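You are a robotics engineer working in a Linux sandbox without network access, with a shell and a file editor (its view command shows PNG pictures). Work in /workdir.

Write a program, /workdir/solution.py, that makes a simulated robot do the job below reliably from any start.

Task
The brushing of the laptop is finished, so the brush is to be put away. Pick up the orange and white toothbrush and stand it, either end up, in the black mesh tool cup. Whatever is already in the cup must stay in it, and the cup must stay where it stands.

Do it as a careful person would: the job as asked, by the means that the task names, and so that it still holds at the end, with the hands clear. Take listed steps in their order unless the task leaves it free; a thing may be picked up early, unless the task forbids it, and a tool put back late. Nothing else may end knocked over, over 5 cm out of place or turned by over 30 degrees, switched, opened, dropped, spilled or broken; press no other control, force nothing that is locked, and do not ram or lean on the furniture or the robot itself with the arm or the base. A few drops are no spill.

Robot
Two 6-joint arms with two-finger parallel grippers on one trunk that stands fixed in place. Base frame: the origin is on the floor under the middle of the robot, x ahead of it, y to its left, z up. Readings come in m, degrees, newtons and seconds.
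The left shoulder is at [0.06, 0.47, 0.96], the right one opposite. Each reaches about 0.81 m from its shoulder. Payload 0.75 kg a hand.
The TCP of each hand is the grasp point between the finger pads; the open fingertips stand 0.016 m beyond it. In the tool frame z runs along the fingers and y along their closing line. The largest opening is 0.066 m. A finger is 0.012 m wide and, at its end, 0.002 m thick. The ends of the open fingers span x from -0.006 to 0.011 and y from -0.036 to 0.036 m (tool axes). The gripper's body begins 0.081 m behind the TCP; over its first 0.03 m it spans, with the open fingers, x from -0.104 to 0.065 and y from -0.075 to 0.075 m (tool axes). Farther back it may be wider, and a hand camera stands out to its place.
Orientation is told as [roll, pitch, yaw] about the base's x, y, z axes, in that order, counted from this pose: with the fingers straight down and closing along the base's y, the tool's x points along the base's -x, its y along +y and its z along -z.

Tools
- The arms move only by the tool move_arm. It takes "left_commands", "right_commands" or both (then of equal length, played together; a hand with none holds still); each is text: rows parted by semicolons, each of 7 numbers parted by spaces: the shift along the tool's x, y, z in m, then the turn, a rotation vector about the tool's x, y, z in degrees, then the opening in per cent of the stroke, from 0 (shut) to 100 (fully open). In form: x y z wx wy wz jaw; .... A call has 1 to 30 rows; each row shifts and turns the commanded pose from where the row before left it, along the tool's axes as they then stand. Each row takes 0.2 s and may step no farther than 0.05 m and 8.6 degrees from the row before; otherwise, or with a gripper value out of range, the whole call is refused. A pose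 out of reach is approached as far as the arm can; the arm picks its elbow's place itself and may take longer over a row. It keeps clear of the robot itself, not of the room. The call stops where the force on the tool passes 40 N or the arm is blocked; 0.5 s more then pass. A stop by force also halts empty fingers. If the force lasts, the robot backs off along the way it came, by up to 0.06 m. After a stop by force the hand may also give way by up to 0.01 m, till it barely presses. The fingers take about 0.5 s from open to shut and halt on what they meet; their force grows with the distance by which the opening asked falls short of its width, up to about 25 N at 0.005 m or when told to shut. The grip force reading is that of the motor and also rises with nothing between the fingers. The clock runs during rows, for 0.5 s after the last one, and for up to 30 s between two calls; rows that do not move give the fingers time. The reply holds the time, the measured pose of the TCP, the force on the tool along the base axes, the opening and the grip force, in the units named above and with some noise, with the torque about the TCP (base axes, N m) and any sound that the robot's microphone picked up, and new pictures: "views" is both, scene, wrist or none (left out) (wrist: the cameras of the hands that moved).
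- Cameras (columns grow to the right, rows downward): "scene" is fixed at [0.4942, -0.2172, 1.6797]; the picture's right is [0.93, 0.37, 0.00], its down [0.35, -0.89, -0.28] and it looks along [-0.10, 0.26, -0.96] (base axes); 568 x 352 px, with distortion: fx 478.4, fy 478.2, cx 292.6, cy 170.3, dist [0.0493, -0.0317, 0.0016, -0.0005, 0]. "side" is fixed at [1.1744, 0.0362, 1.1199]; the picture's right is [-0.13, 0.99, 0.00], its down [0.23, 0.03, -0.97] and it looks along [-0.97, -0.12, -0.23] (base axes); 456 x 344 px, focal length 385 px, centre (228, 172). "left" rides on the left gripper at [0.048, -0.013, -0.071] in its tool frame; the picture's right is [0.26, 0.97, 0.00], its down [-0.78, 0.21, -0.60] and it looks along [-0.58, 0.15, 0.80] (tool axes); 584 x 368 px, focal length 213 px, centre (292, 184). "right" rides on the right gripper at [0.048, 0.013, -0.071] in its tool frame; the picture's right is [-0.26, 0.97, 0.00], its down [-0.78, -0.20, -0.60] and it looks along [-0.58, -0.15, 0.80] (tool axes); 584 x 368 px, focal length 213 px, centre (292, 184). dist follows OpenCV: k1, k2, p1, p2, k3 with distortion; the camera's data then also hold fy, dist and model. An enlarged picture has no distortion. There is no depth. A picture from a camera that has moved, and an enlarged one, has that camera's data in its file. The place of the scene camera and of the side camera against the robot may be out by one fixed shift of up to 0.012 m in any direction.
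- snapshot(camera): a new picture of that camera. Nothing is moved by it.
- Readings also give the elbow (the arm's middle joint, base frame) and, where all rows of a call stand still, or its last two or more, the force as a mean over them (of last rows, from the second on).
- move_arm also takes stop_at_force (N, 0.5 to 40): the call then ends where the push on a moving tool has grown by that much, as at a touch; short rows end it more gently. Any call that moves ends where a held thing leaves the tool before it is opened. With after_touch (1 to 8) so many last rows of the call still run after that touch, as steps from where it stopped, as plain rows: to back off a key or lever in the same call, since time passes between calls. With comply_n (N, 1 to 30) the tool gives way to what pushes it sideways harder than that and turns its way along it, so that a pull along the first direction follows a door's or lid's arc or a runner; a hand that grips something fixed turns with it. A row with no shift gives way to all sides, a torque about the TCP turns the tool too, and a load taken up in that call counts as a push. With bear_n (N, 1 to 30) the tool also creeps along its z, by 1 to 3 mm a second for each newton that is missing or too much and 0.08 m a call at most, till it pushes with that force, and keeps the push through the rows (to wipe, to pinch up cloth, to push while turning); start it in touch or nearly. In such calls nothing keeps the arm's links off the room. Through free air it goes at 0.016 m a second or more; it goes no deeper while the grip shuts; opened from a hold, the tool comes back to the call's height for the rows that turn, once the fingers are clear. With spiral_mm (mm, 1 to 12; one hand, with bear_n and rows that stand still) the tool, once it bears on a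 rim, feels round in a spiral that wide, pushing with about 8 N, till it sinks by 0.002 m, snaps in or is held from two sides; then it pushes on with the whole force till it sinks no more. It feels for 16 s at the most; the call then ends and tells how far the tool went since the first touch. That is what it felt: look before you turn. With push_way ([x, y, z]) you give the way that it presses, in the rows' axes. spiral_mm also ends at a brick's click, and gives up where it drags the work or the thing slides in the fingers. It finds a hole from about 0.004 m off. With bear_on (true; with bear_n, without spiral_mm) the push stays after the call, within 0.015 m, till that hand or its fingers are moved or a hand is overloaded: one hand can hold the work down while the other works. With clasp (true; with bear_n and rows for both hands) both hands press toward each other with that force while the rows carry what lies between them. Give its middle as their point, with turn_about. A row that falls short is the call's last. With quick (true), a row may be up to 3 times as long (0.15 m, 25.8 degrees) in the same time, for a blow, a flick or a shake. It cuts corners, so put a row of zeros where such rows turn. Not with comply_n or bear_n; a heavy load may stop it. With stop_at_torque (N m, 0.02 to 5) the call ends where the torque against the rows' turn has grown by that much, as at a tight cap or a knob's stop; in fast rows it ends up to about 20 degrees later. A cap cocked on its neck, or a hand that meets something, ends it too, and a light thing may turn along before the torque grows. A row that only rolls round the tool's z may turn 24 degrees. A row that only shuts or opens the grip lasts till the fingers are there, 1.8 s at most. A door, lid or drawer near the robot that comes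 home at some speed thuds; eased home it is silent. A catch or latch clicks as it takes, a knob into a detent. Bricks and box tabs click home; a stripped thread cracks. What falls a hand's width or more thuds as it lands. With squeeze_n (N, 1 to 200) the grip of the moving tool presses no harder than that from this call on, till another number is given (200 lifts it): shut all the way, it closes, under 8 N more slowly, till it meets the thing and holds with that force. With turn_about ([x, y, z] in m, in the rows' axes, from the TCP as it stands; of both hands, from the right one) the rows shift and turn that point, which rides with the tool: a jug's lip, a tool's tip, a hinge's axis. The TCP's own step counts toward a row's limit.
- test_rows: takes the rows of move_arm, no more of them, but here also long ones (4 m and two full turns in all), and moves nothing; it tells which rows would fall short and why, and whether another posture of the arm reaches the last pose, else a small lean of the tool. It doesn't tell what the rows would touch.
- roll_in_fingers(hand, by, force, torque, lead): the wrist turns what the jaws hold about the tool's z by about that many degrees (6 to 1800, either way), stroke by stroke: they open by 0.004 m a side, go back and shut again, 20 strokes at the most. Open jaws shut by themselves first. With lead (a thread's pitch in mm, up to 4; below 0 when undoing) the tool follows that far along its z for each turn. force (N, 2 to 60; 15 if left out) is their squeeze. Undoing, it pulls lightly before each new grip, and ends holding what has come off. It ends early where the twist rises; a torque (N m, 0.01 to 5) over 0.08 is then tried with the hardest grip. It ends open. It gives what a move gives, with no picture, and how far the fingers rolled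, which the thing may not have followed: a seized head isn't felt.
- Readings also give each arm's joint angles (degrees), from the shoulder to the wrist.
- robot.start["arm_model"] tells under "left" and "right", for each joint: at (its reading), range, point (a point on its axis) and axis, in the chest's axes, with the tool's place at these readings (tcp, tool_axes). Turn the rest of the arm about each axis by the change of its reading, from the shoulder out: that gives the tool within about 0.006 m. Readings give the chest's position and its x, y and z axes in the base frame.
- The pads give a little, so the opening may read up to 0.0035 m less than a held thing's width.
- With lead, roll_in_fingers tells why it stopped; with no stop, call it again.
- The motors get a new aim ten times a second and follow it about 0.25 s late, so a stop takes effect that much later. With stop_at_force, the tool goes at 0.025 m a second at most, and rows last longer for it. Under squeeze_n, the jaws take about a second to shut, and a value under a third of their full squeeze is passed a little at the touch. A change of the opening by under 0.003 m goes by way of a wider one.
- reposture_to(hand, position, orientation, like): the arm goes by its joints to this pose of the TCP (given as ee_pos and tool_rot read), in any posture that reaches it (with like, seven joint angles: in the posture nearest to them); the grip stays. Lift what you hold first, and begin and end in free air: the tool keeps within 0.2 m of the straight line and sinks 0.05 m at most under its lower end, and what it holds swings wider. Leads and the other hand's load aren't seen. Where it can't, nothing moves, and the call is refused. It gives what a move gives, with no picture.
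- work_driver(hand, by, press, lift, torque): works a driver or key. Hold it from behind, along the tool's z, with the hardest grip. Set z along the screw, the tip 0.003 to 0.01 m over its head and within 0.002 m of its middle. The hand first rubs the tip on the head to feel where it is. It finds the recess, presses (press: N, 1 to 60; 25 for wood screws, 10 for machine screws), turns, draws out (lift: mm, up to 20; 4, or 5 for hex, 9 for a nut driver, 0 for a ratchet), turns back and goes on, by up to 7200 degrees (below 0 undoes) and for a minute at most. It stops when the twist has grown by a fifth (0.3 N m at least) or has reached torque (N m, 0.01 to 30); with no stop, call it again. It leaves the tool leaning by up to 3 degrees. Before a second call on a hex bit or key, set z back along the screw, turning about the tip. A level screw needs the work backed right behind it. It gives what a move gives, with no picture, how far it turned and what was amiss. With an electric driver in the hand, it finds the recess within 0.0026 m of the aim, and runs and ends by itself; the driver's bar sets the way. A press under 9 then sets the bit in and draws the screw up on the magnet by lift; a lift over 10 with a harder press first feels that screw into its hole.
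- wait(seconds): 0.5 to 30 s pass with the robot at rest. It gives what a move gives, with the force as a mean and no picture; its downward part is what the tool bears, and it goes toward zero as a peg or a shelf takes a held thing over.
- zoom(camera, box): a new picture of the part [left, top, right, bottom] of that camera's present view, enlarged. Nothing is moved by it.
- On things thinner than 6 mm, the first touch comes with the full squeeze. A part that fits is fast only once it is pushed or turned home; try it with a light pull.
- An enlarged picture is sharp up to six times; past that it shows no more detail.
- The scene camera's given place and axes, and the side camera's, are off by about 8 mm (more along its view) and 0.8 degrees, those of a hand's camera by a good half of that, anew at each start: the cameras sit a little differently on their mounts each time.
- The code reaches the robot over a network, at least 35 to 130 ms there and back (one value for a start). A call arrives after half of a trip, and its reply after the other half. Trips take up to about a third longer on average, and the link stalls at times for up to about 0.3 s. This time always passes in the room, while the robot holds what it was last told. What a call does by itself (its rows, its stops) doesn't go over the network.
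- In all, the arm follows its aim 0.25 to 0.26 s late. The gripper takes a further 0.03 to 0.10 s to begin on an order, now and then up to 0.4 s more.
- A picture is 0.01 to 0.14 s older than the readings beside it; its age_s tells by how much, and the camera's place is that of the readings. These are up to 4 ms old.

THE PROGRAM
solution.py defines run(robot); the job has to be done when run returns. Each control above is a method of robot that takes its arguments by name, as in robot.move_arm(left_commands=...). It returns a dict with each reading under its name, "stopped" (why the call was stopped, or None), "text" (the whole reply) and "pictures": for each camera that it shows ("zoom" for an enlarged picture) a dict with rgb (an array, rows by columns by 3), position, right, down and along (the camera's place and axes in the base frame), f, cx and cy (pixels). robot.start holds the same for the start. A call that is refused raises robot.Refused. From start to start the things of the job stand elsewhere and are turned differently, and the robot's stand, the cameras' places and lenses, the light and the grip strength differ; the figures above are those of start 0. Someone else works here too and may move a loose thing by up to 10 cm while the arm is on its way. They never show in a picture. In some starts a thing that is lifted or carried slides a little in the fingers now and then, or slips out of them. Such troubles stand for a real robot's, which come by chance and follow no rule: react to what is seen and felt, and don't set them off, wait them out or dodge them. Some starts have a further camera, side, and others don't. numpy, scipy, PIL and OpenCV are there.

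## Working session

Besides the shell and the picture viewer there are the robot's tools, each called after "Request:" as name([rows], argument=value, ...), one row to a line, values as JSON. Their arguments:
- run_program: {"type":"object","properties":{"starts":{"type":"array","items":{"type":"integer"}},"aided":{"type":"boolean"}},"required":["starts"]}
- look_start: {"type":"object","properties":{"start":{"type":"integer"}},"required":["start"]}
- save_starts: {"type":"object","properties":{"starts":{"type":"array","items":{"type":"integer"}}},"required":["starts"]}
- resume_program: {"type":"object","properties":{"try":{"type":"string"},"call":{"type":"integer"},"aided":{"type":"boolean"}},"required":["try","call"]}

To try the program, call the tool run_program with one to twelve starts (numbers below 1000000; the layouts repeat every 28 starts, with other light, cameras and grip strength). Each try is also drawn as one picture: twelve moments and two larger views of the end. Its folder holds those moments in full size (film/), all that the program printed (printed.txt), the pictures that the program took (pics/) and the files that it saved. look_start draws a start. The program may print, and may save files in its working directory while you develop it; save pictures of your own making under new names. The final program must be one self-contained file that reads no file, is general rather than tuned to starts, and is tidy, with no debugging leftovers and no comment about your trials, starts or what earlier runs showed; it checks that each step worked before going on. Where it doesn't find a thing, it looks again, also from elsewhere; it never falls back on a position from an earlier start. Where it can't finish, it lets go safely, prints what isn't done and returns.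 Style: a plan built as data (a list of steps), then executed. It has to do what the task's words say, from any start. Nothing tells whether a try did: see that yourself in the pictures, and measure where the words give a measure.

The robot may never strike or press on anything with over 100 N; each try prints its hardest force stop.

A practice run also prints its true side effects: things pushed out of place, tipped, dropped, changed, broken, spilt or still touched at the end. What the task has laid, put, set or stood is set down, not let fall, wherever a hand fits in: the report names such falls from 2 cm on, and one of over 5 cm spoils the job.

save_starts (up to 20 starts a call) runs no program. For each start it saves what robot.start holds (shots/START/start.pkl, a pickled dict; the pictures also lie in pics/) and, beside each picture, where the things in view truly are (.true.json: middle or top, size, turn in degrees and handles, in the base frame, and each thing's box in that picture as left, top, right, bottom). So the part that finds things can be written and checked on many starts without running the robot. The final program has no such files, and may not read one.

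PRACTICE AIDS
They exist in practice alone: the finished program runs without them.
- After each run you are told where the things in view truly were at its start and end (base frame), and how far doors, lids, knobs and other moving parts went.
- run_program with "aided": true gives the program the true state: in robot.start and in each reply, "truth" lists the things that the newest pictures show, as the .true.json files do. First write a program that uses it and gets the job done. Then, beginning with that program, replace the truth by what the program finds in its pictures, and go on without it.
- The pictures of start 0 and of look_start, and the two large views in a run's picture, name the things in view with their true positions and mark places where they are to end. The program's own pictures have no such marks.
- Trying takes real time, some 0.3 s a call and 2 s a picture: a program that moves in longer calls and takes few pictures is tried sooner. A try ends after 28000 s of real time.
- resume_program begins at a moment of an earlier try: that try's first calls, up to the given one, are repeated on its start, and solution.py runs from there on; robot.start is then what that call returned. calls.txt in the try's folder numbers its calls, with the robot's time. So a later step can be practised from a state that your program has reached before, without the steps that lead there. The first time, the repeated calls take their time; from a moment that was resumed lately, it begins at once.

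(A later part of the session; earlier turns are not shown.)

Request:
run_program(starts=[2,3,4,5,6,7,8,9,10,11,12,13], aided=true)

```text
start 2: the program ran to its end; ended at 57 s after 46 calls; force stops 0; side effects: none; picture: runs/006_start2/film.png
truly, at the start (base frame, m): orange toothbrush middle [0.513, -0.031, 0.777], turned -22.0 degrees; mesh tool cup middle [0.53, -0.13, 0.82], turned -90.0 degrees; teal precision screwdriver middle [0.524, -0.146, 0.84], turned -98.0 degrees; grey precision screwdriver middle [0.54, -0.123, 0.83], turned -143.0 degrees; wad of old tape middle [0.519, -0.211, 0.775]; wad of old tape middle [0.5, -0.48, 0.775]; right arrow key middle [0.547, 0.106, 0.787], slid to -0.0 (shut 0.0, open 0.001); right click key middle [0.49, 0.227, 0.787], slid to -0.0 (shut 0.0, open 0.001); down arrow key middle [0.548, 0.126, 0.787], slid to -0.0 (shut 0.0, open 0.001); left arrow key middle [0.548, 0.146, 0.787], slid to -0.0 (shut 0.0, open 0.001); page down key middle [0.559, 0.105, 0.787], slid to -0.0 (shut 0.0, open 0.001); up arrow key middle [0.56, 0.125, 0.787], slid to -0.0 (shut 0.0, open 0.001); page up key middle [0.56, 0.146, 0.787], slid to -0.0 (shut 0.0, open 0.001); loose letter t keycap middle [0.665, -0.185, 0.771], turned -78.0 degrees; right ctrl key middle [0.558, 0.165, 0.787], slid to -0.0 (shut 0.0, open 0.001); right shift key middle [0.575, 0.119, 0.787], slid to -0.0 (shut 0.0, open 0.001)
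truly, at the end (base frame, m): orange toothbrush middle [0.515, -0.025, 0.778], turned -22.0 degrees; mesh tool cup middle [0.528, -0.127, 0.82], turned -91.0 degrees; grey precision screwdriver middle [0.54, -0.12, 0.831], turned -143.0 degrees; teal precision screwdriver middle [0.522, -0.142, 0.839], turned -102.0 degrees; row of bristles middle [0.578, -0.049, 0.777], turned to -0.0 degrees (shut -55.0, open 55.0); row of bristles middle [0.581, -0.05, 0.777], turned to 0.4 degrees (shut -55.0, open 55.0); row of bristles middle [0.584, -0.051, 0.777], turned to 0.0 degrees (shut -55.0, open 55.0); row of bristles middle [0.586, -0.052, 0.777], turned to -0.0 degrees (shut -55.0, open 55.0); row of bristles middle [0.589, -0.053, 0.777], turned to 0.0 degrees (shut -55.0, open 55.0); row of bristles middle [0.592, -0.055, 0.777], turned to 0.0 degrees (shut -55.0, open 55.0); row of bristles middle [0.595, -0.056, 0.777], turned to 0.0 degrees (shut -55.0, open 55.0); row of bristles middle [0.598, -0.057, 0.777], turned to 0.0 degrees (shut -55.0, open 55.0); row of bristles middle [0.6, -0.058, 0.777], turned to 0.0 degrees (shut -55.0, open 55.0); right arrow key middle [0.547, 0.106, 0.787], slid to -0.0 (shut 0.0, open 0.001); page down key middle [0.559, 0.105, 0.787], slid to -0.0 (shut 0.0, open 0.001); wad of old tape middle [0.519, -0.211, 0.775]
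truly, parts that move: right arrow key slides from 0 (shut) to 1 (open) mm: -0 at the start, -0 to -0 on the way, -0 at the end; right click key slides from 0 (shut) to 1 (open) mm: -0 at the start, -0 to -0 on the way, -0 at the end; down arrow key slides from 0 (shut) to 1 (open) mm: -0 at the start, -0 to -0 on the way, -0 at the end; left arrow key slides from 0 (shut) to 1 (open) mm: -0 at the start, -0 to -0 on the way, -0 at the end; page down key slides from 0 (shut) to 1 (open) mm: -0 at the start, -0 to -0 on the way, -0 at the end; up arrow key slides from 0 (shut) to 1 (open) mm: -0 at the start, -0 to -0 on the way, -0 at the end; page up key slides from 0 (shut) to 1 (open) mm: -0 at the start, -0 to -0 on the way, -0 at the end; right ctrl key slides from 0 (shut) to 1 (open) mm: -0 at the start, -0 to -0 on the way, -0 at the end
0.766, 0.79] cup [0.53, -0.13, 0.82] tcp [ 0.465 -0.014  0.787] centre in hand [-0.029  0.009  0.042] 0.0001 23.1 [-4.3, 6.5, 5.2]
lift 21.1 brush [0.515, -0.025, 0.778] -22.0 53 [0.766, 0.79] cup [0.53, -0.13, 0.82] tcp [ 0.463 -0.011  0.822] centre in hand [-0.008  0.006  0.069] 0.0001 23.5 [3.7, -6.4, -7.9]
lift 23.5 brush [0.515, -0.025, 0.778] -22.0 53 [0.766, 0.79] cup [0.53, -0.13, 0.82] tcp [0.43  0.004 0.987] centre in hand [0.086 0.007 0.21 ] 0.0001 24.0 [0.1, 0.9, -8.1]
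insert 0.024515939944580713 0.024515939944580713 [ 47.501  52.657  -0.     49.048  38.542  33.465 114.871] [ 48.924  39.017  -0.     48.423  27.541  44.723 129.095] [ 0.239 -0.77  -0.592]
above 31.3 brush [0.515, -0.025, 0.778] -22.0 53 [0.766, 0.79] cup [0.53, -0.13, 0.82] tcp [ 0.464 -0.089  1.036] centre in hand [-0.245 -0.001  0.114] 0.0001 24.3 [-1.6, 2.1, 3.0]
in 33.5 brush [0.515, -0.025, 0.778] -22.0 53 [0.766, 0.79] cup [0.53, -0.13, 0.82] tcp [ 0.474 -0.095  0.984] centre in hand [-0.207 -0.003  0.078] 0.0001 24.3 [-0.5, -0.9, 5.9]
   step 1.7 [-5.992  4.505 21.117] [-12.4, 13.1, 2.1]
   step 2.8 [-5.992  4.405 18.217] [-16.4, 15.6, 2.4]
   step 2.8 [-5.292  3.905 15.517] [-13.9, 13.1, 1.8]
   step 3.5 [-4.192  2.605 12.317] [-17.3, 17.2, 1.8]
   step 2.3 [-3.592  2.205 10.117] [-9.3, 8.9, 2.9]
   step 3.3 [-3.192  2.105  6.817] [-12.1, 11.7, 2.4]
   step 4.9 [-2.592  1.905  1.917] [-16.5, 16.3, 2.6]
   step 0.7 [-1.892  1.605  1.417] [-11.3, 11.1, 3.6]
   step 3.5 [-1.692  1.505 -2.183] [-14.4, 14.2, 2.9]
   step 4.1 [-0.792  1.305 -6.183] [-17.2, 16.6, 3.4]
   step 2.8 [ 0.208  0.805 -8.783] [-16.9, 16.9, 3.0]
   step 2.6 [  0.808   0.305 -11.283] [-16.5, 16.9, 2.3]
   step 2.3 [  1.408  -0.295 -13.483] [-12.8, 12.5, 2.4]
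   step 2.5 [  1.608  -0.595 -15.983] [-11.5, 10.8, 4.4]
   step 4.7 [  2.408  -1.095 -20.583] [-16.6, 16.6, 3.3]
   step 3.4 [  3.808  -2.495 -23.583] [-14.9, 14.1, 4.2]
   step 0.9 [  4.608  -2.695 -24.283] [-6.6, 6.9, 4.4]
   step 3.4 [  4.408  -2.195 -27.883] [-12.6, 12.4, 3.9]
   step 4.2 [  6.008  -2.995 -31.783] [-16.7, 17.7, 3.5]
   step 3.3 [  6.608  -3.295 -34.983] [-17.1, 16.6, 4.1]
down 51.8 brush [0.515, -0.025, 0.778] -22.0 53 [0.766, 0.79] cup [0.53, -0.13, 0.82] tcp [ 0.498 -0.106  0.88 ] centre in hand [-0.131 -0.005  0.003] 0.0001 23.5 [-17.1, 16.6, 4.1]
end 57.2 brush [0.515, -0.025, 0.778] -22.0 53 [0.766, 0.79] cup [0.528, -0.127, 0.82] tcp [ 0.48  -0.046  0.927] centre in hand [-0.13  -0.005  0.084] 0.03 0.2 [15.6, -15.3, -3.7]

start 3: the program ran to its end; ended at 46 s after 36 calls; force stops 0; side effects: none; picture: runs/006_start3/film.png
truly, at the start (base frame, m): orange toothbrush middle [0.551, 0.029, 0.777], turned -163.0 degrees; mesh tool cup middle [0.53, -0.13, 0.82], turned -90.0 degrees; teal precision screwdriver middle [0.524, -0.146, 0.84], turned -98.0 degrees; grey precision screwdriver middle [0.54, -0.123, 0.83], turned -143.0 degrees; wad of old tape middle [0.519, -0.211, 0.775]; right click key middle [0.491, 0.227, 0.787], slid to -0.0 (shut 0.0, open 0.001); right arrow key middle [0.547, 0.105, 0.787], slid to -0.0 (shut 0.0, open 0.001); down arrow key middle [0.548, 0.126, 0.787], slid to -0.0 (shut 0.0, open 0.001); left arrow key middle [0.548, 0.146, 0.787], slid to -0.0 (shut 0.0, open 0.001); page down key middle [0.559, 0.105, 0.787], slid to -0.0 (shut 0.0, open 0.001); up arrow key middle [0.56, 0.125, 0.787], slid to -0.0 (shut 0.0, open 0.001); touchpad middle [0.518, 0.246, 0.787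], slid to -0.0 (shut 0.0, open 0.001); page up key middle [0.56, 0.146, 0.787], slid to -0.0 (shut 0.0, open 0.001); right ctrl key middle [0.558, 0.165, 0.787], slid to -0.0 (shut 0.0, open 0.001); menu key middle [0.559, 0.183, 0.787], slid to -0.0 (shut 0.0, open 0.001); right shift key middle [0.575, 0.119, 0.787], slid to -0.0 (shut 0.0, open 0.001)
truly, at the end (base frame, m): orange toothbrush middle [0.495, -0.107, 0.864], turned 157.0 degrees; mesh tool cup middle [0.524, -0.118, 0.82], turned -78.0 degrees; row of bristles middle [0.463, -0.094, 0.949], turned to 0.0 degrees (shut -55.0, open 55.0); row of bristles middle [0.464, -0.095, 0.946], turned to 0.0 degrees (shut -55.0, open 55.0); row of bristles middle [0.465, -0.095, 0.943], turned to 0.0 degrees (shut -55.0, open 55.0); row of bristles middle [0.466, -0.096, 0.94], turned to 0.0 degrees (shut -55.0, open 55.0); row of bristles middle [0.467, -0.096, 0.937], turned to 0.0 degrees (shut -55.0, open 55.0); row of bristles middle [0.468, -0.096, 0.935], turned to 0.0 degrees (shut -55.0, open 55.0); row of bristles middle [0.469, -0.097, 0.932], turned to 0.0 degrees (shut -55.0, open 55.0); row of bristles middle [0.47, -0.097, 0.929], turned to 0.0 degrees (shut -55.0, open 55.0); teal precision screwdriver middle [0.522, -0.134, 0.839], turned -89.0 degrees; grey precision screwdriver middle [0.534, -0.108, 0.831], turned -127.0 degrees; wad of old tape middle [0.519, -0.211, 0.775]; loose letter t keycap middle [0.665, -0.185, 0.771], turned -78.0 degrees; right arrow key middle [0.549, 0.106, 0.787], slid to -0.0 (shut 0.0, open 0.001); page down key middle [0.562, 0.106, 0.787], slid to -0.0 (shut 0.0, open 0.001)
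truly, parts that move: right click key slides from 0 (shut) to 1 (open) mm: -0 at the start, -0 to -0 on the way, -0 at the end; right arrow key slides from 0 (shut) to 1 (open) mm: -0 at the start, -0 to -0 on the way, -0 at the end; down arrow key slides from 0 (shut) to 1 (open) mm: -0 at the start, -0 to -0 on the way, -0 at the end; left arrow key slides from 0 (shut) to 1 (open) mm: -0 at the start, -0 to -0 on the way, -0 at the end; page down key slides from 0 (shut) to 1 (open) mm: -0 at the start, -0 to -0 on the way, -0 at the end; up arrow key slides from 0 (shut) to 1 (open) mm: -0 at the start, -0 to -0 on the way, -0 at the end; touchpad slides from 0 (shut) to 1 (open) mm: -0 at the start, -0 to -0 on the way, -0 at the end; page up key slides from 0 (shut) to 1 (open) mm: -0 at the start, -0 to -0 on the way, -0 at the end
.   ] head near
hover 12.2 brush [0.551, 0.029, 0.777] -163.0 83 [0.767, 0.787] cup [0.53, -0.13, 0.82] 
plan 0.02 right [ 0.045 45.     0.   ] head near
low 13.6 brush [0.551, 0.029, 0.777] -163.0 83 [0.767, 0.787] cup [0.53, -0.13, 0.82] tcp [0.501 0.013 0.83 ] centre in hand [0.    0.    0.074] 0.0358 0.1 [-12.7, -16.4, 3.9]
touch 17.7 brush [0.551, 0.029, 0.777] -163.0 83 [0.767, 0.787] cup [0.53, -0.13, 0.82] tcp [0.503 0.014 0.786] centre in hand [-0.029 -0.     0.042] 0.0359 0.1 [-12.1, -16.2, 10.0]
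touch err [ 0.003  0.001 -0.003]
shut 19.5 brush [0.545, 0.044, 0.777] -160.0 92 [0.769, 0.785] cup [0.53, -0.13, 0.82] tcp [0.502 0.016 0.785] centre in hand [-0.028  0.014  0.041] 0.0054 30.1 [-9.8, -12.3, 7.1]
lift 20.6 brush [0.544, 0.04, 0.809] -158.0 93 [0.8, 0.819] cup [0.53, -0.13, 0.82] tcp [0.501 0.012 0.817] centre in hand [-0.03   0.015  0.04 ] 0.0054 29.7 [8.5, 11.7, -7.6]
lift 23.1 brush [0.51, 0.027, 0.979] -159.0 92 [0.97, 0.988] cup [0.53, -0.13, 0.82] tcp [0.464 0.002 0.984] centre in hand [-0.033  0.011  0.04 ] 0.0054 29.4 [0.1, -1.4, -9.0]
insert 0.028141767884537212 0.028141767884537212 [31.224 24.076  0.    94.403 43.511 33.094 93.099] [ 35.364  12.755   0.     84.458  26.605  48.501 116.78 ] [ 0.273  0.605 -0.748]
above 30.2 brush [0.472, -0.097, 0.981] 159.0 70 [0.889, 1.074] cup [0.53, -0.13, 0.82] tcp [ 0.463 -0.107  1.039] centre in hand [-0.029 -0.007  0.052] 0.0054 29.9 [1.6, 1.6, 5.7]
in 32.2 brush [0.484, -0.103, 0.929] 158.0 70 [0.836, 1.022] cup [0.529, -0.129, 0.821] tcp [ 0.476 -0.113  0.987] centre in hand [-0.028 -0.008  0.052] 0.0054 30.4 [3.6, 2.9, 7.0]
   step 2.5 [-7.386  4.318 25.289] [3.0, 1.8, 7.1]
   step 3.5 [-6.286  3.918 21.989] [3.8, 1.1, 5.5]
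   step 3.0 [-5.486  3.618 19.089] [3.3, 1.9, 7.2]
   step 2.6 [-5.286  3.018 16.489] [2.5, 1.7, 7.2]
   step 2.8 [-4.586  2.218 13.889] [3.3, 2.2, 5.9]
   step 2.9 [-3.986  2.118 11.089] [3.3, 2.4, 7.0]
   step 3.5 [-3.186  1.618  7.689] [3.2, 2.2, 5.9]
   step 2.3 [-2.586  1.318  5.489] [3.3, 2.2, 6.8]
   step 0.4 [-1.886  1.918  5.189] [1.8, 0.6, 7.9]
   step -0.0 [-1.286  2.718  5.289] [-1.3, -0.5, 9.6]
down 41.8 brush [0.496, -0.108, 0.864] 158.0 71 [0.771, 0.957] cup [0.524, -0.118, 0.82] tcp [ 0.49  -0.118  0.923] centre in hand [-0.029 -0.01   0.051] 0.0054 30.4 [-1.3, -0.5, 9.6]
end 46.3 brush [0.495, -0.107, 0.864] 157.0 70 [0.771, 0.957] cup [0.524, -0.118, 0.82] tcp [ 0.47  -0.167  0.978] centre in hand [-0.022 -0.008  0.129] 0.0292 0.0 [14.1, 8.8, -1.2]

start 4: the program ran to its end; ended at 46 s after 35 calls; force stops 0; side effects: none; picture: runs/006_start4/film.png
truly, at the start (base frame, m): orange toothbrush middle [0.57, 0.039, 0.777], turned 175.0 degrees; mesh tool cup middle [0.53, -0.13, 0.82], turned -90.0 degrees; teal precision screwdriver middle [0.524, -0.146, 0.84], turned -98.0 degrees; grey precision screwdriver middle [0.54, -0.123, 0.83], turned -143.0 degrees; wad of old tape middle [0.519, -0.211, 0.775]; right click key middle [0.49, 0.227, 0.787], slid to -0.0 (shut 0.0, open 0.001); right arrow key middle [0.547, 0.106, 0.787], slid to -0.0 (shut 0.0, open 0.001); down arrow key middle [0.548, 0.126, 0.787], slid to -0.0 (shut 0.0, open 0.001); left arrow key middle [0.548, 0.146, 0.787], slid to -0.0 (shut 0.0, open 0.001); page down key middle [0.559, 0.105, 0.787], slid to -0.0 (shut 0.0, open 0.001); up arrow key middle [0.56, 0.125, 0.787], slid to -0.0 (shut 0.0, open 0.001); page up key middle [0.56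, 0.146, 0.787], slid to -0.0 (shut 0.0, open 0.001); right ctrl key middle [0.558, 0.165, 0.787], slid to -0.0 (shut 0.0, open 0.001); right shift key middle [0.575, 0.119, 0.787], slid to -0.0 (shut 0.0, open 0.001); touchpad middle [0.518, 0.246, 0.787], slid to -0.0 (shut 0.0, open 0.001); menu key middle [0.559, 0.183, 0.787], slid to -0.0 (shut 0.0, open 0.001)
truly, at the end (base frame, m): orange toothbrush middle [0.499, -0.123, 0.861], turned 174.0 degrees; mesh tool cup middle [0.53, -0.13, 0.82], turned -90.0 degrees; row of bristles middle [0.47, -0.12, 0.937], turned to 0.0 degrees (shut -55.0, open 55.0); row of bristles middle [0.471, -0.12, 0.935], turned to 0.0 degrees (shut -55.0, open 55.0); row of bristles middle [0.469, -0.12, 0.94], turned to 0.0 degrees (shut -55.0, open 55.0); row of bristles middle [0.472, -0.121, 0.932], turned to 0.0 degrees (shut -55.0, open 55.0); row of bristles middle [0.467, -0.12, 0.943], turned to 0.0 degrees (shut -55.0, open 55.0); row of bristles middle [0.473, -0.121, 0.929], turned to 0.0 degrees (shut -55.0, open 55.0); row of bristles middle [0.466, -0.12, 0.946], turned to 0.0 degrees (shut -55.0, open 55.0); row of bristles middle [0.474, -0.121, 0.926], turned to 0.0 degrees (shut -55.0, open 55.0); row of bristles middle [0.476, -0.121, 0.924], turned to 0.0 degrees (shut -55.0, open 55.0); grey precision screwdriver middle [0.541, -0.122, 0.83], turned -141.0 degrees; teal precision screwdriver middle [0.524, -0.145, 0.839], turned -98.0 degrees; right arrow key middle [0.547, 0.106, 0.787], slid to -0.0 (shut 0.0, open 0.001); page down key middle [0.559, 0.105, 0.787], slid to -0.0 (shut 0.0, open 0.001); down arrow key middle [0.548, 0.126, 0.787], slid to -0.0 (shut 0.0, open 0.001)
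truly, parts that move: right click key slides from 0 (shut) to 1 (open) mm: -0 at the start, -0 to -0 on the way, -0 at the end; right arrow key slides from 0 (shut) to 1 (open) mm: -0 at the start, -0 to -0 on the way, -0 at the end; down arrow key slides from 0 (shut) to 1 (open) mm: -0 at the start, -0 to -0 on the way, -0 at the end; left arrow key slides from 0 (shut) to 1 (open) mm: -0 at the start, -0 to -0 on the way, -0 at the end; page down key slides from 0 (shut) to 1 (open) mm: -0 at the start, -0 to -0 on the way, -0 at the end; up arrow key slides from 0 (shut) to 1 (open) mm: -0 at the start, -0 to -0 on the way, -0 at the end; page up key slides from 0 (shut) to 1 (open) mm: -0 at the start, -0 to -0 on the way, -0 at the end; right ctrl key slides from 0 (shut) to 1 (open) mm: -0 at the start, -0 to -0 on the way, -0 at the end
692 left [ 0.045 30.    -5.   ] head near
hover 11.5 brush [0.57, 0.039, 0.777] 175.0 83 [0.767, 0.787] cup [0.53, -0.13, 0.82] 
plan 0.013720332820224692 left [ 0.045 30.    -5.   ] head near
low 13.0 brush [0.57, 0.039, 0.777] 175.0 83 [0.767, 0.787] cup [0.53, -0.13, 0.82] tcp [0.518 0.042 0.832] centre in hand [-0.017 -0.003  0.073] 0.0361 0.1 [-18.2, 20.9, 3.3]
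touch 17.2 brush [0.57, 0.038, 0.777] 175.0 83 [0.767, 0.787] cup [0.53, -0.13, 0.82] tcp [0.522 0.039 0.788] centre in hand [-0.035  0.002  0.034] 0.0357 0.0 [-4.6, 3.5, 7.8]
touch err [ 0.003 -0.003 -0.003]
shut 19.0 brush [0.569, 0.025, 0.777] 178.0 84 [0.768, 0.787] cup [0.53, -0.13, 0.82] tcp [0.522 0.039 0.787] centre in hand [-0.037 -0.011  0.032] 0.0054 32.6 [-12.2, 13.1, 6.4]
lift 20.4 brush [0.564, 0.032, 0.801] 177.0 81 [0.792, 0.81] cup [0.53, -0.13, 0.82] tcp [0.518 0.046 0.811] centre in hand [-0.037 -0.01   0.031] 0.0054 32.7 [-3.6, 3.2, -8.0]
lift 22.9 brush [0.53, 0.034, 0.983] 179.0 83 [0.97, 0.996] cup [0.53, -0.13, 0.82] tcp [0.482 0.045 0.99 ] centre in hand [-0.038 -0.008  0.03 ] 0.0054 33.1 [-1.7, 2.9, -9.8]
insert 0.02257917329149716 0.02257917329149716 [42.498 58.467 -0.    45.    68.456 43.853 81.054] [43.582 41.755 -0.    50.661 58.498 47.852 95.518] [ 0.038 -0.909 -0.415]
above 30.1 brush [0.474, -0.107, 0.978] 176.0 103 [0.883, 1.073] cup [0.53, -0.13, 0.82] tcp [ 0.465 -0.088  1.032] centre in hand [-0.042  0.003  0.04 ] 0.0053 33.0 [3.9, -4.9, 6.2]
in 32.2 brush [0.485, -0.112, 0.921] 178.0 103 [0.826, 1.016] cup [0.53, -0.13, 0.82] tcp [ 0.477 -0.093  0.976] centre in hand [-0.042  0.004  0.041] 0.0053 33.6 [-16.8, 15.1, 0.7]
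   step 2.4 [-7.099  2.107 24.117] [-18.6, 17.6, 2.2]
   step 3.2 [-5.999  1.507 21.117] [-21.6, 19.8, 1.8]
   step 3.1 [-5.799  1.107 18.017] [-20.8, 19.7, 3.4]
   step 3.8 [-4.699  1.307 14.317] [-21.8, 19.6, 2.5]
   step 0.8 [-4.499  1.107 13.517] [-19.1, 17.6, 4.1]
   step 3.7 [-3.299  0.107 10.117] [-21.4, 18.7, 3.3]
   step 2.5 [-2.099 -0.093  7.817] [-22.7, 19.6, 4.4]
   step 0.7 [-1.199 -0.993  7.417] [-21.3, 19.8, 4.6]
   step 0.5 [ 0.101 -2.193  7.317] [-20.3, 18.4, 5.6]
down 41.2 brush [0.502, -0.124, 0.866] 176.0 103 [0.771, 0.961] cup [0.53, -0.13, 0.82] tcp [ 0.494 -0.105  0.921] centre in hand [-0.042  0.004  0.041] 0.0053 33.4 [-20.3, 18.4, 5.6]
end 45.8 brush [0.499, -0.123, 0.861] 174.0 111 [0.769, 0.953] cup [0.53, -0.13, 0.82] tcp [ 0.494 -0.035  0.947] centre in hand [-0.039  0.007  0.117] 0.0293 0.0 [20.7, -16.0, -4.5]

start 5: the program ran to its end; ended at 44 s after 35 calls; force stops 1, the hardest at 40 N; side effects: none; picture: runs/006_start5/film.png
truly, at the start (base frame, m): orange toothbrush middle [0.535, -0.027, 0.779], turned -180.0 degrees; mesh tool cup middle [0.53, -0.13, 0.82], turned -90.0 degrees; teal precision screwdriver middle [0.524, -0.146, 0.84], turned -98.0 degrees; grey precision screwdriver middle [0.54, -0.123, 0.83], turned -143.0 degrees; wad of old tape middle [0.519, -0.211, 0.775]; right click key middle [0.49, 0.227, 0.787], slid to -0.0 (shut 0.0, open 0.001); right arrow key middle [0.547, 0.106, 0.787], slid to -0.0 (shut 0.0, open 0.001); down arrow key middle [0.548, 0.126, 0.787], slid to -0.0 (shut 0.0, open 0.001); left arrow key middle [0.548, 0.146, 0.787], slid to -0.0 (shut 0.0, open 0.001); page down key middle [0.559, 0.105, 0.787], slid to -0.0 (shut 0.0, open 0.001); wad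 of old tape middle [0.5, -0.48, 0.775]; up arrow key middle [0.56, 0.125, 0.787], slid to -0.0 (shut 0.0, open 0.001); touchpad middle [0.518, 0.246, 0.787], slid to -0.0 (shut 0.0, open 0.001); page up key middle [0.56, 0.146, 0.787], slid to -0.0 (shut 0.0, open 0.001); right ctrl key middle [0.558, 0.165, 0.787], slid to -0.0 (shut 0.0, open 0.001); menu key middle [0.559, 0.183, 0.787], slid to -0.0 (shut 0.0, open 0.001)
truly, at the end (base frame, m): orange toothbrush middle [0.518, -0.109, 0.85], turned 96.0 degrees; mesh tool cup middle [0.528, -0.129, 0.82], turned -88.0 degrees; teal precision screwdriver middle [0.524, -0.144, 0.839], turned -96.0 degrees; row of bristles middle [0.512, -0.052, 0.916], turned to 0.0 degrees (shut -55.0, open 55.0); row of bristles middle [0.512, -0.05, 0.918], turned to 0.0 degrees (shut -55.0, open 55.0); grey precision screwdriver middle [0.54, -0.121, 0.831], turned -135.0 degrees; wad of old tape middle [0.519, -0.211, 0.775]; loose letter t keycap middle [0.665, -0.185, 0.771], turned -78.0 degrees; right arrow key middle [0.547, 0.106, 0.787], slid to -0.0 (shut 0.0, open 0.001); page down key middle [0.559, 0.105, 0.787], slid to -0.0 (shut 0.0, open 0.001); memory module middle [0.765, -0.2, 0.772], turned -82.0 degrees; down arrow key middle [0.548, 0.126, 0.787], slid to -0.0 (shut 0.0, open 0.001); right shift key middle [0.575, 0.119, 0.787], slid to -0.0 (shut 0.0, open 0.001); enter key middle [0.592, 0.114, 0.787], slid to -0.0 (shut 0.0, open 0.001); up arrow key middle [0.56, 0.125, 0.787], slid to -0.0 (shut 0.0, open 0.001); backslash key middle [0.609, 0.107, 0.787], slid to -0.0 (shut 0.0, open 0.001)
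truly, parts that move: right click key slides from 0 (shut) to 1 (open) mm: -0 at the start, -0 to -0 on the way, -0 at the end; right arrow key slides from 0 (shut) to 1 (open) mm: -0 at the start, -0 to -0 on the way, -0 at the end; down arrow key slides from 0 (shut) to 1 (open) mm: -0 at the start, -0 to -0 on the way, -0 at the end; left arrow key slides from 0 (shut) to 1 (open) mm: -0 at the start, -0 to -0 on the way, -0 at the end; page down key slides from 0 (shut) to 1 (open) mm: -0 at the start, -0 to -0 on the way, -0 at the end; up arrow key slides from 0 (shut) to 1 (open) mm: -0 at the start, -0 to -0 on the way, -0 at the end; touchpad slides from 0 (shut) to 1 (open) mm: -0 at the start, -0 to -0 on the way, -0 at the end; page up key slides from 0 (shut) to 1 (open) mm: -0 at the start, -0 to -0 on the way, -0 at the end
.02 right [ 0.045 45.     0.   ] head near
hover 12.3 brush [0.535, -0.027, 0.779] -180.0 1 [0.768, 0.79] cup [0.53, -0.13, 0.82] 
plan 0.02 right [ 0.045 45.     0.   ] head near
low 13.7 brush [0.535, -0.027, 0.779] -180.0 1 [0.768, 0.79] cup [0.53, -0.13, 0.82] tcp [ 0.483 -0.027  0.829] centre in hand [-0.001 -0.     0.072] 0.036 0.0 [-10.6, -16.4, 4.4]
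touch 17.6 brush [0.535, -0.027, 0.779] -180.0 1 [0.768, 0.79] cup [0.53, -0.13, 0.82] tcp [ 0.484 -0.027  0.787] centre in hand [-0.03   0.001  0.042] 0.0364 1.6 [-12.8, -16.1, 10.7]
touch err [ 0.003 -0.    -0.002]
STOP stopped in row 1 (right hand): the force on the tool passed its limit at 40 N (the readings are from after the stop); the commanded pose is now the measured one
shut 18.5 brush [0.536, -0.035, 0.779] 174.0 15 [0.767, 0.791] cup [0.53, -0.13, 0.82] tcp [ 0.485 -0.028  0.787] centre in hand [-0.03  -0.007  0.042] 0.0103 0.1 [0.6, -2.5, -0.2]
lift 19.6 brush [0.534, -0.037, 0.819] 175.0 12 [0.808, 0.83] cup [0.53, -0.13, 0.82] tcp [ 0.483 -0.031  0.828] centre in hand [-0.029 -0.006  0.042] 0.007 24.6 [5.0, 8.2, -8.4]
lift 22.2 brush [0.494, -0.037, 0.976] 174.0 13 [0.964, 0.989] cup [0.53, -0.13, 0.82] tcp [ 0.444 -0.029  0.986] centre in hand [-0.027 -0.007  0.043] 0.007 24.7 [1.4, 0.9, -8.8]
insert 0.02822782499576314 0.02822782499576314 [31.34  23.877  0.    94.766 43.61  32.449 93.883] [ 35.497  12.523   0.     84.815  26.308  47.916 117.878] [ 0.281  0.604 -0.745]
above 30.9 brush [0.471, -0.104, 0.986] 135.0 86 [0.891, 1.081] cup [0.53, -0.13, 0.82] tcp [ 0.461 -0.107  1.036] centre in hand [-0.029 -0.003  0.042] 0.007 25.1 [-13.0, -8.6, -5.2]
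in 33.0 brush [0.483, -0.1, 0.964] 126.0 86 [0.869, 1.059] cup [0.53, -0.13, 0.82] tcp [ 0.474 -0.103  1.013] centre in hand [-0.03  -0.005  0.039] 0.0069 24.8 [1.5, 4.6, 18.1]
   step 5.3 [-4.461 -7.     4.023] [-5.4, -1.6, 4.2]
   step 2.8 [-4.261 -7.     1.223] [-4.3, -1.8, 4.4]
   step 1.7 [-3.961 -6.5   -0.477] [0.0, -0.6, 5.3]
   step 2.3 [-3.061 -6.7   -2.577] [-1.2, 0.0, 5.6]
   step 0.6 [-2.161 -6.3   -3.077] [-3.6, -1.1, 8.2]
   step 0.0 [-1.661 -5.5   -3.077] [-2.7, 0.4, 8.6]
down 39.6 brush [0.496, -0.127, 0.866] 106.0 80 [0.771, 0.961] cup [0.528, -0.129, 0.82] tcp [ 0.489 -0.126  0.914] centre in hand [-0.03  -0.005  0.038] 0.0065 25.5 [-2.7, 0.4, 8.6]
end 44.0 brush [0.518, -0.109, 0.85] 96.0 50 [0.77, 0.929] cup [0.528, -0.129, 0.82] tcp [ 0.471 -0.173  0.972] centre in hand [-0.02   0.011  0.144] 0.0293 0.0 [16.1, 7.8, -1.6]

start 6: the program ran to its end; ended at 44 s after 32 calls; force stops 0; side effects: none; picture: runs/006_start6/film.png
truly, at the start (base frame, m): orange toothbrush middle [0.592, -0.011, 0.777], turned 31.0 degrees; mesh tool cup middle [0.58, -0.13, 0.82], turned -90.0 degrees; teal precision screwdriver middle [0.574, -0.146, 0.84], turned -98.0 degrees; grey precision screwdriver middle [0.59, -0.123, 0.83], turned -143.0 degrees; wad of old tape middle [0.569, -0.211, 0.775]; right click key middle [0.54, 0.227, 0.787], slid to -0.0 (shut 0.0, open 0.001); right arrow key middle [0.597, 0.106, 0.787], slid to -0.0 (shut 0.0, open 0.001); down arrow key middle [0.598, 0.126, 0.787], slid to -0.0 (shut 0.0, open 0.001); left arrow key middle [0.598, 0.146, 0.787], slid to -0.0 (shut 0.0, open 0.001); page down key middle [0.609, 0.105, 0.787], slid to -0.0 (shut 0.0, open 0.001); up arrow key middle [0.61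, 0.125, 0.787], slid to -0.0 (shut 0.0, open 0.001); page up key middle [0.61, 0.146, 0.787], slid to -0.0 (shut 0.0, open 0.001); touchpad middle [0.568, 0.246, 0.787], slid to -0.0 (shut 0.0, open 0.001); right ctrl key middle [0.608, 0.165, 0.787], slid to -0.0 (shut 0.0, open 0.001); right shift key middle [0.625, 0.119, 0.787], slid to -0.0 (shut 0.0, open 0.001); menu key middle [0.609, 0.183, 0.787], slid to -0.0 (shut 0.0, open 0.001)
truly, at the end (base frame, m): orange toothbrush middle [0.549, -0.065, 0.831], turned -96.0 degrees; mesh tool cup middle [0.58, -0.13, 0.82], turned -90.0 degrees; row of bristles middle [0.544, -0.137, 0.887], turned to 0.0 degrees (shut -55.0, open 55.0); row of bristles middle [0.544, -0.135, 0.885], turned to 0.0 degrees (shut -55.0, open 55.0); row of bristles middle [0.544, -0.132, 0.883], turned to 0.0 degrees (shut -55.0, open 55.0); row of bristles middle [0.544, -0.13, 0.882], turned to 0.0 degrees (shut -55.0, open 55.0); row of bristles middle [0.544, -0.128, 0.88], turned to 0.0 degrees (shut -55.0, open 55.0); row of bristles middle [0.545, -0.125, 0.878], turned to 0.0 degrees (shut -55.0, open 55.0); row of bristles middle [0.545, -0.123, 0.876], turned to 0.0 degrees (shut -55.0, open 55.0); row of bristles middle [0.545, -0.12, 0.874], turned to 0.0 degrees (shut -55.0, open 55.0); row of bristles middle [0.546, -0.118, 0.872], turned to -0.2 degrees (shut -55.0, open 55.0); teal precision screwdriver middle [0.573, -0.144, 0.839], turned -96.0 degrees; grey precision screwdriver middle [0.591, -0.123, 0.83], turned -142.0 degrees; wad of old tape middle [0.569, -0.211, 0.775]; loose letter t keycap middle [0.715, -0.185, 0.771], turned -78.0 degrees; right arrow key middle [0.597, 0.106, 0.787], slid to -0.0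 (shut 0.0, open 0.001)
truly, parts that move: right click key slides from 0 (shut) to 1 (open) mm: -0 at the start, -0 to -0 on the way, -0 at the end; right arrow key slides from 0 (shut) to 1 (open) mm: -0 at the start, -0 to -0 on the way, -0 at the end; down arrow key slides from 0 (shut) to 1 (open) mm: -0 at the start, -0 to -0 on the way, -0 at the end; left arrow key slides from 0 (shut) to 1 (open) mm: -0 at the start, -0 to -0 on the way, -0 at the end; page down key slides from 0 (shut) to 1 (open) mm: -0 at the start, -0 to -0 on the way, -0 at the end; up arrow key slides from 0 (shut) to 1 (open) mm: -0 at the start, -0 to -0 on the way, -0 at the end; page up key slides from 0 (shut) to 1 (open) mm: -0 at the start, -0 to -0 on the way, -0 at the end; touchpad slides from 0 (shut) to 1 (open) mm: -0 at the start, -0 to -0 on the way, -0 at the end
start 3.7 brush [0.592, -0.011, 0.777] 31.0 83 [0.767, 0.787] cup [0.58, -0.13, 0.82] 
plan 0.005921544708377681 right [ 0.03 50.   20.  ] handle near
hover 11.5 brush [0.592, -0.011, 0.777] 31.0 83 [0.767, 0.787] cup [0.58, -0.13, 0.82] 
plan 0.005921544708377681 right [ 0.03 50.   20.  ] handle near
low 14.4 brush [0.592, -0.011, 0.777] 31.0 83 [0.767, 0.787] cup [0.58, -0.13, 0.82] tcp [ 0.532 -0.044  0.836] centre in hand [-0.     0.017  0.088] 0.0361 0.1 [2.7, 4.5, 2.5]
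touch 18.6 brush [0.592, -0.011, 0.777] 31.0 83 [0.767, 0.787] cup [0.58, -0.13, 0.82] tcp [ 0.53  -0.047  0.791] centre in hand [-0.035  0.004  0.063] 0.0353 0.0 [-12.4, -13.8, 12.0]
touch err [-0.001 -0.003 -0.003]
shut 20.4 brush [0.59, -0.008, 0.778] 32.0 56 [0.766, 0.79] cup [0.58, -0.13, 0.82] tcp [ 0.53  -0.047  0.788] centre in hand [-0.04   0.006  0.06 ] 0.0103 32.8 [-8.4, -11.0, 7.5]
lift 21.8 brush [0.587, -0.009, 0.81] 33.0 56 [0.798, 0.822] cup [0.58, -0.13, 0.82] tcp [ 0.528 -0.048  0.821] centre in hand [-0.041  0.005  0.059] 0.0104 32.9 [11.6, 13.3, -10.6]
lift 24.4 brush [0.555, -0.036, 0.98] 31.0 56 [0.967, 0.993] cup [0.58, -0.13, 0.82] tcp [ 0.494 -0.071  0.989] centre in hand [-0.04   0.002  0.058] 0.0104 32.8 [4.8, 4.4, -8.5]
insert 0.03705522742763532 0.03705522742763532 [ 30.627  28.799   0.     82.438  30.146  36.214 109.506] [ 34.42   19.749   0.     70.531  18.66   53.907 126.52 ] [ 0.337  0.544 -0.768]
above 33.8 brush [0.521, -0.096, 0.983] -32.0 104 [0.888, 1.077] cup [0.58, -0.13, 0.82] tcp [ 0.506 -0.105  1.055] centre in hand [-0.034 -0.007  0.065] 0.0104 32.6 [-17.1, -11.1, -7.3]
in 35.7 brush [0.529, -0.091, 0.963] -43.0 103 [0.868, 1.057] cup [0.58, -0.13, 0.82] tcp [ 0.518 -0.099  1.034] centre in hand [-0.039 -0.011  0.06 ] 0.0103 33.2 [1.3, 6.2, 21.6]
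STOP stopped in row 7 (right hand): the held thing left the tool; the commanded pose is now the measured one
   step -0.3 [-9.025 -1.135 25.083] [-1.9, -1.0, -2.1]
   step -1.2 [-8.525 -0.135 26.283] [0.7, 0.6, 0.3]
down 39.2 brush [0.549, -0.065, 0.831] -96.0 72 [0.764, 0.899] cup [0.58, -0.13, 0.82] tcp [ 0.528 -0.119  0.958] centre in hand [-0.028 -0.022  0.135] 0.0 26.0 [0.7, 0.6, 0.3]
end 43.6 brush [0.549, -0.065, 0.831] -96.0 72 [0.764, 0.899] cup [0.58, -0.13, 0.82] tcp [ 0.507 -0.159  1.034] centre in hand [-0.037 -0.027  0.223] 0.0299 0.1 [18.3, 10.2, 2.2]

start 7: the program ran to its end; ended at 48 s after 36 calls; force stops 0; side effects: none; picture: runs/006_start7/film.png
truly, at the start (base frame, m): orange toothbrush middle [0.551, -0.018, 0.777], turned -13.0 degrees; mesh tool cup middle [0.53, -0.13, 0.82], turned -90.0 degrees; teal precision screwdriver middle [0.524, -0.146, 0.84], turned -98.0 degrees; grey precision screwdriver middle [0.54, -0.123, 0.83], turned -143.0 degrees; right click key middle [0.49, 0.227, 0.787], slid to -0.0 (shut 0.0, open 0.001); down arrow key middle [0.548, 0.126, 0.787], slid to -0.0 (shut 0.0, open 0.001); right arrow key middle [0.547, 0.106, 0.787], slid to -0.0 (shut 0.0, open 0.001); left arrow key middle [0.548, 0.146, 0.787], slid to -0.0 (shut 0.0, open 0.001); touchpad middle [0.518, 0.246, 0.787], slid to -0.0 (shut 0.0, open 0.001); wad of old tape middle [0.519, -0.211, 0.775]; up arrow key middle [0.56, 0.125, 0.787], slid to -0.0 (shut 0.0, open 0.001); page down key middle [0.559, 0.105, 0.787], slid to -0.0 (shut 0.0, open 0.001); page up key middle [0.56, 0.146, 0.787], slid to -0.0 (shut 0.0, open 0.001); right ctrl key middle [0.558, 0.165, 0.787], slid to -0.0 (shut 0.0, open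 0.001); menu key middle [0.559, 0.183, 0.787], slid to -0.0 (shut 0.0, open 0.001); right alt key middle [0.559, 0.199, 0.787], slid to -0.0 (shut 0.0, open 0.001)
truly, at the end (base frame, m): orange toothbrush middle [0.51, -0.116, 0.858], turned -27.0 degrees; mesh tool cup middle [0.53, -0.13, 0.82], turned -90.0 degrees; grey precision screwdriver middle [0.541, -0.123, 0.83], turned -142.0 degrees; teal precision screwdriver middle [0.524, -0.146, 0.84], turned -98.0 degrees; row of bristles middle [0.537, -0.132, 0.798], turned to -0.0 degrees (shut -55.0, open 55.0); row of bristles middle [0.538, -0.133, 0.796], turned to -0.0 degrees (shut -55.0, open 55.0); row of bristles middle [0.539, -0.133, 0.793], turned to -0.0 degrees (shut -55.0, open 55.0); row of bristles middle [0.546, -0.136, 0.78], turned to -0.0 degrees (shut -55.0, open 55.0); right arrow key middle [0.547, 0.106, 0.787], slid to -0.0 (shut 0.0, open 0.001); page down key middle [0.559, 0.105, 0.787], slid to -0.0 (shut 0.0, open 0.001); down arrow key middle [0.548, 0.126, 0.787], slid to -0.0 (shut 0.0, open 0.001); wad of old tape middle [0.519, -0.211, 0.775]; up arrow key middle [0.56, 0.125, 0.787], slid to -0.0 (shut 0.0, open 0.001); right shift key middle [0.575, 0.119, 0.787], slid to -0.0 (shut 0.0, open 0.001); enter key middle [0.592, 0.114, 0.787], slid to -0.0 (shut 0.0, open 0.001); backslash key middle [0.609, 0.107, 0.787], slid to -0.0 (shut 0.0, open 0.001)
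truly, parts that move: right click key slides from 0 (shut) to 1 (open) mm: -0 at the start, -0 to -0 on the way, -0 at the end; down arrow key slides from 0 (shut) to 1 (open) mm: -0 at the start, -0 to -0 on the way, -0 at the end; right arrow key slides from 0 (shut) to 1 (open) mm: -0 at the start, -0 to -0 on the way, -0 at the end; left arrow key slides from 0 (shut) to 1 (open) mm: -0 at the start, -0 to -0 on the way, -0 at the end; touchpad slides from 0 (shut) to 1 (open) mm: -0 at the start, -0 to -0 on the way, -0 at the end; up arrow key slides from 0 (shut) to 1 (open) mm: -0 at the start, -0 to -0 on the way, -0 at the end; page down key slides from 0 (shut) to 1 (open) mm: -0 at the start, -0 to -0 on the way, -0 at the end; page up key slides from 0 (shut) to 1 (open) mm: -0 at the start, -0 to -0 on the way, -0 at the end
51, -0.018, 0.777] -13.0 83 [0.767, 0.787] cup [0.53, -0.13, 0.82] 
plan 0.02 left [ 0.045 45.     0.   ] handle near
low 13.6 brush [0.551, -0.018, 0.777] -13.0 83 [0.767, 0.787] cup [0.53, -0.13, 0.82] tcp [ 0.501 -0.007  0.83 ] centre in hand [0.001 0.    0.074] 0.0361 0.0 [-10.8, 15.0, 4.7]
touch 17.7 brush [0.551, -0.018, 0.777] -13.0 83 [0.767, 0.787] cup [0.53, -0.13, 0.82] tcp [ 0.501 -0.007  0.788] centre in hand [-0.028 -0.     0.044] 0.0354 0.0 [-10.3, 15.5, 8.9]
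touch err [ 0.002 -0.001 -0.001]
shut 19.6 brush [0.549, -0.029, 0.778] -15.0 61 [0.767, 0.79] cup [0.53, -0.13, 0.82] tcp [ 0.5   -0.008  0.787] centre in hand [-0.03  -0.009  0.044] 0.0107 30.9 [-3.7, 4.2, 7.6]
lift 20.8 brush [0.546, -0.025, 0.808] -15.0 62 [0.795, 0.82] cup [0.53, -0.13, 0.82] tcp [ 0.497 -0.004  0.818] centre in hand [-0.031 -0.009  0.043] 0.0107 31.1 [7.3, -13.1, -9.0]
lift 23.2 brush [0.513, -0.017, 0.977] -15.0 62 [0.965, 0.99] cup [0.53, -0.13, 0.82] tcp [0.463 0.003 0.985] centre in hand [-0.032 -0.009  0.044] 0.0107 30.8 [1.7, 0.1, -8.0]
insert 0.024165445348446182 0.024165445348446182 [ 47.646  52.267  -0.     50.029  38.842  32.306 115.667] [ 49.083  38.536  -0.     49.499  27.356  43.55  130.293] [ 0.249 -0.771 -0.587]
above 30.5 brush [0.479, -0.105, 0.984] -26.0 83 [0.891, 1.078] cup [0.53, -0.13, 0.82] tcp [ 0.463 -0.09   1.036] centre in hand [-0.032 -0.003  0.046] 0.0107 31.1 [5.4, -6.4, 5.7]
in 32.6 brush [0.494, -0.109, 0.937] -26.0 83 [0.843, 1.03] cup [0.53, -0.13, 0.82] tcp [ 0.476 -0.093  0.987] centre in hand [-0.031 -0.004  0.045] 0.0107 30.7 [2.4, -2.1, 5.6]
   step 2.9 [-6.032  4.221 20.887] [-18.1, 17.6, 0.0]
   step 3.5 [-6.032  3.621 17.287] [-14.1, 14.8, 1.4]
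   step 2.2 [-5.832  3.321 15.087] [-13.8, 13.4, 3.1]
   step 3.1 [-4.532  2.821 12.287] [-17.8, 17.3, 1.4]
   step 3.2 [-3.832  2.421  9.187] [-15.2, 16.4, 2.2]
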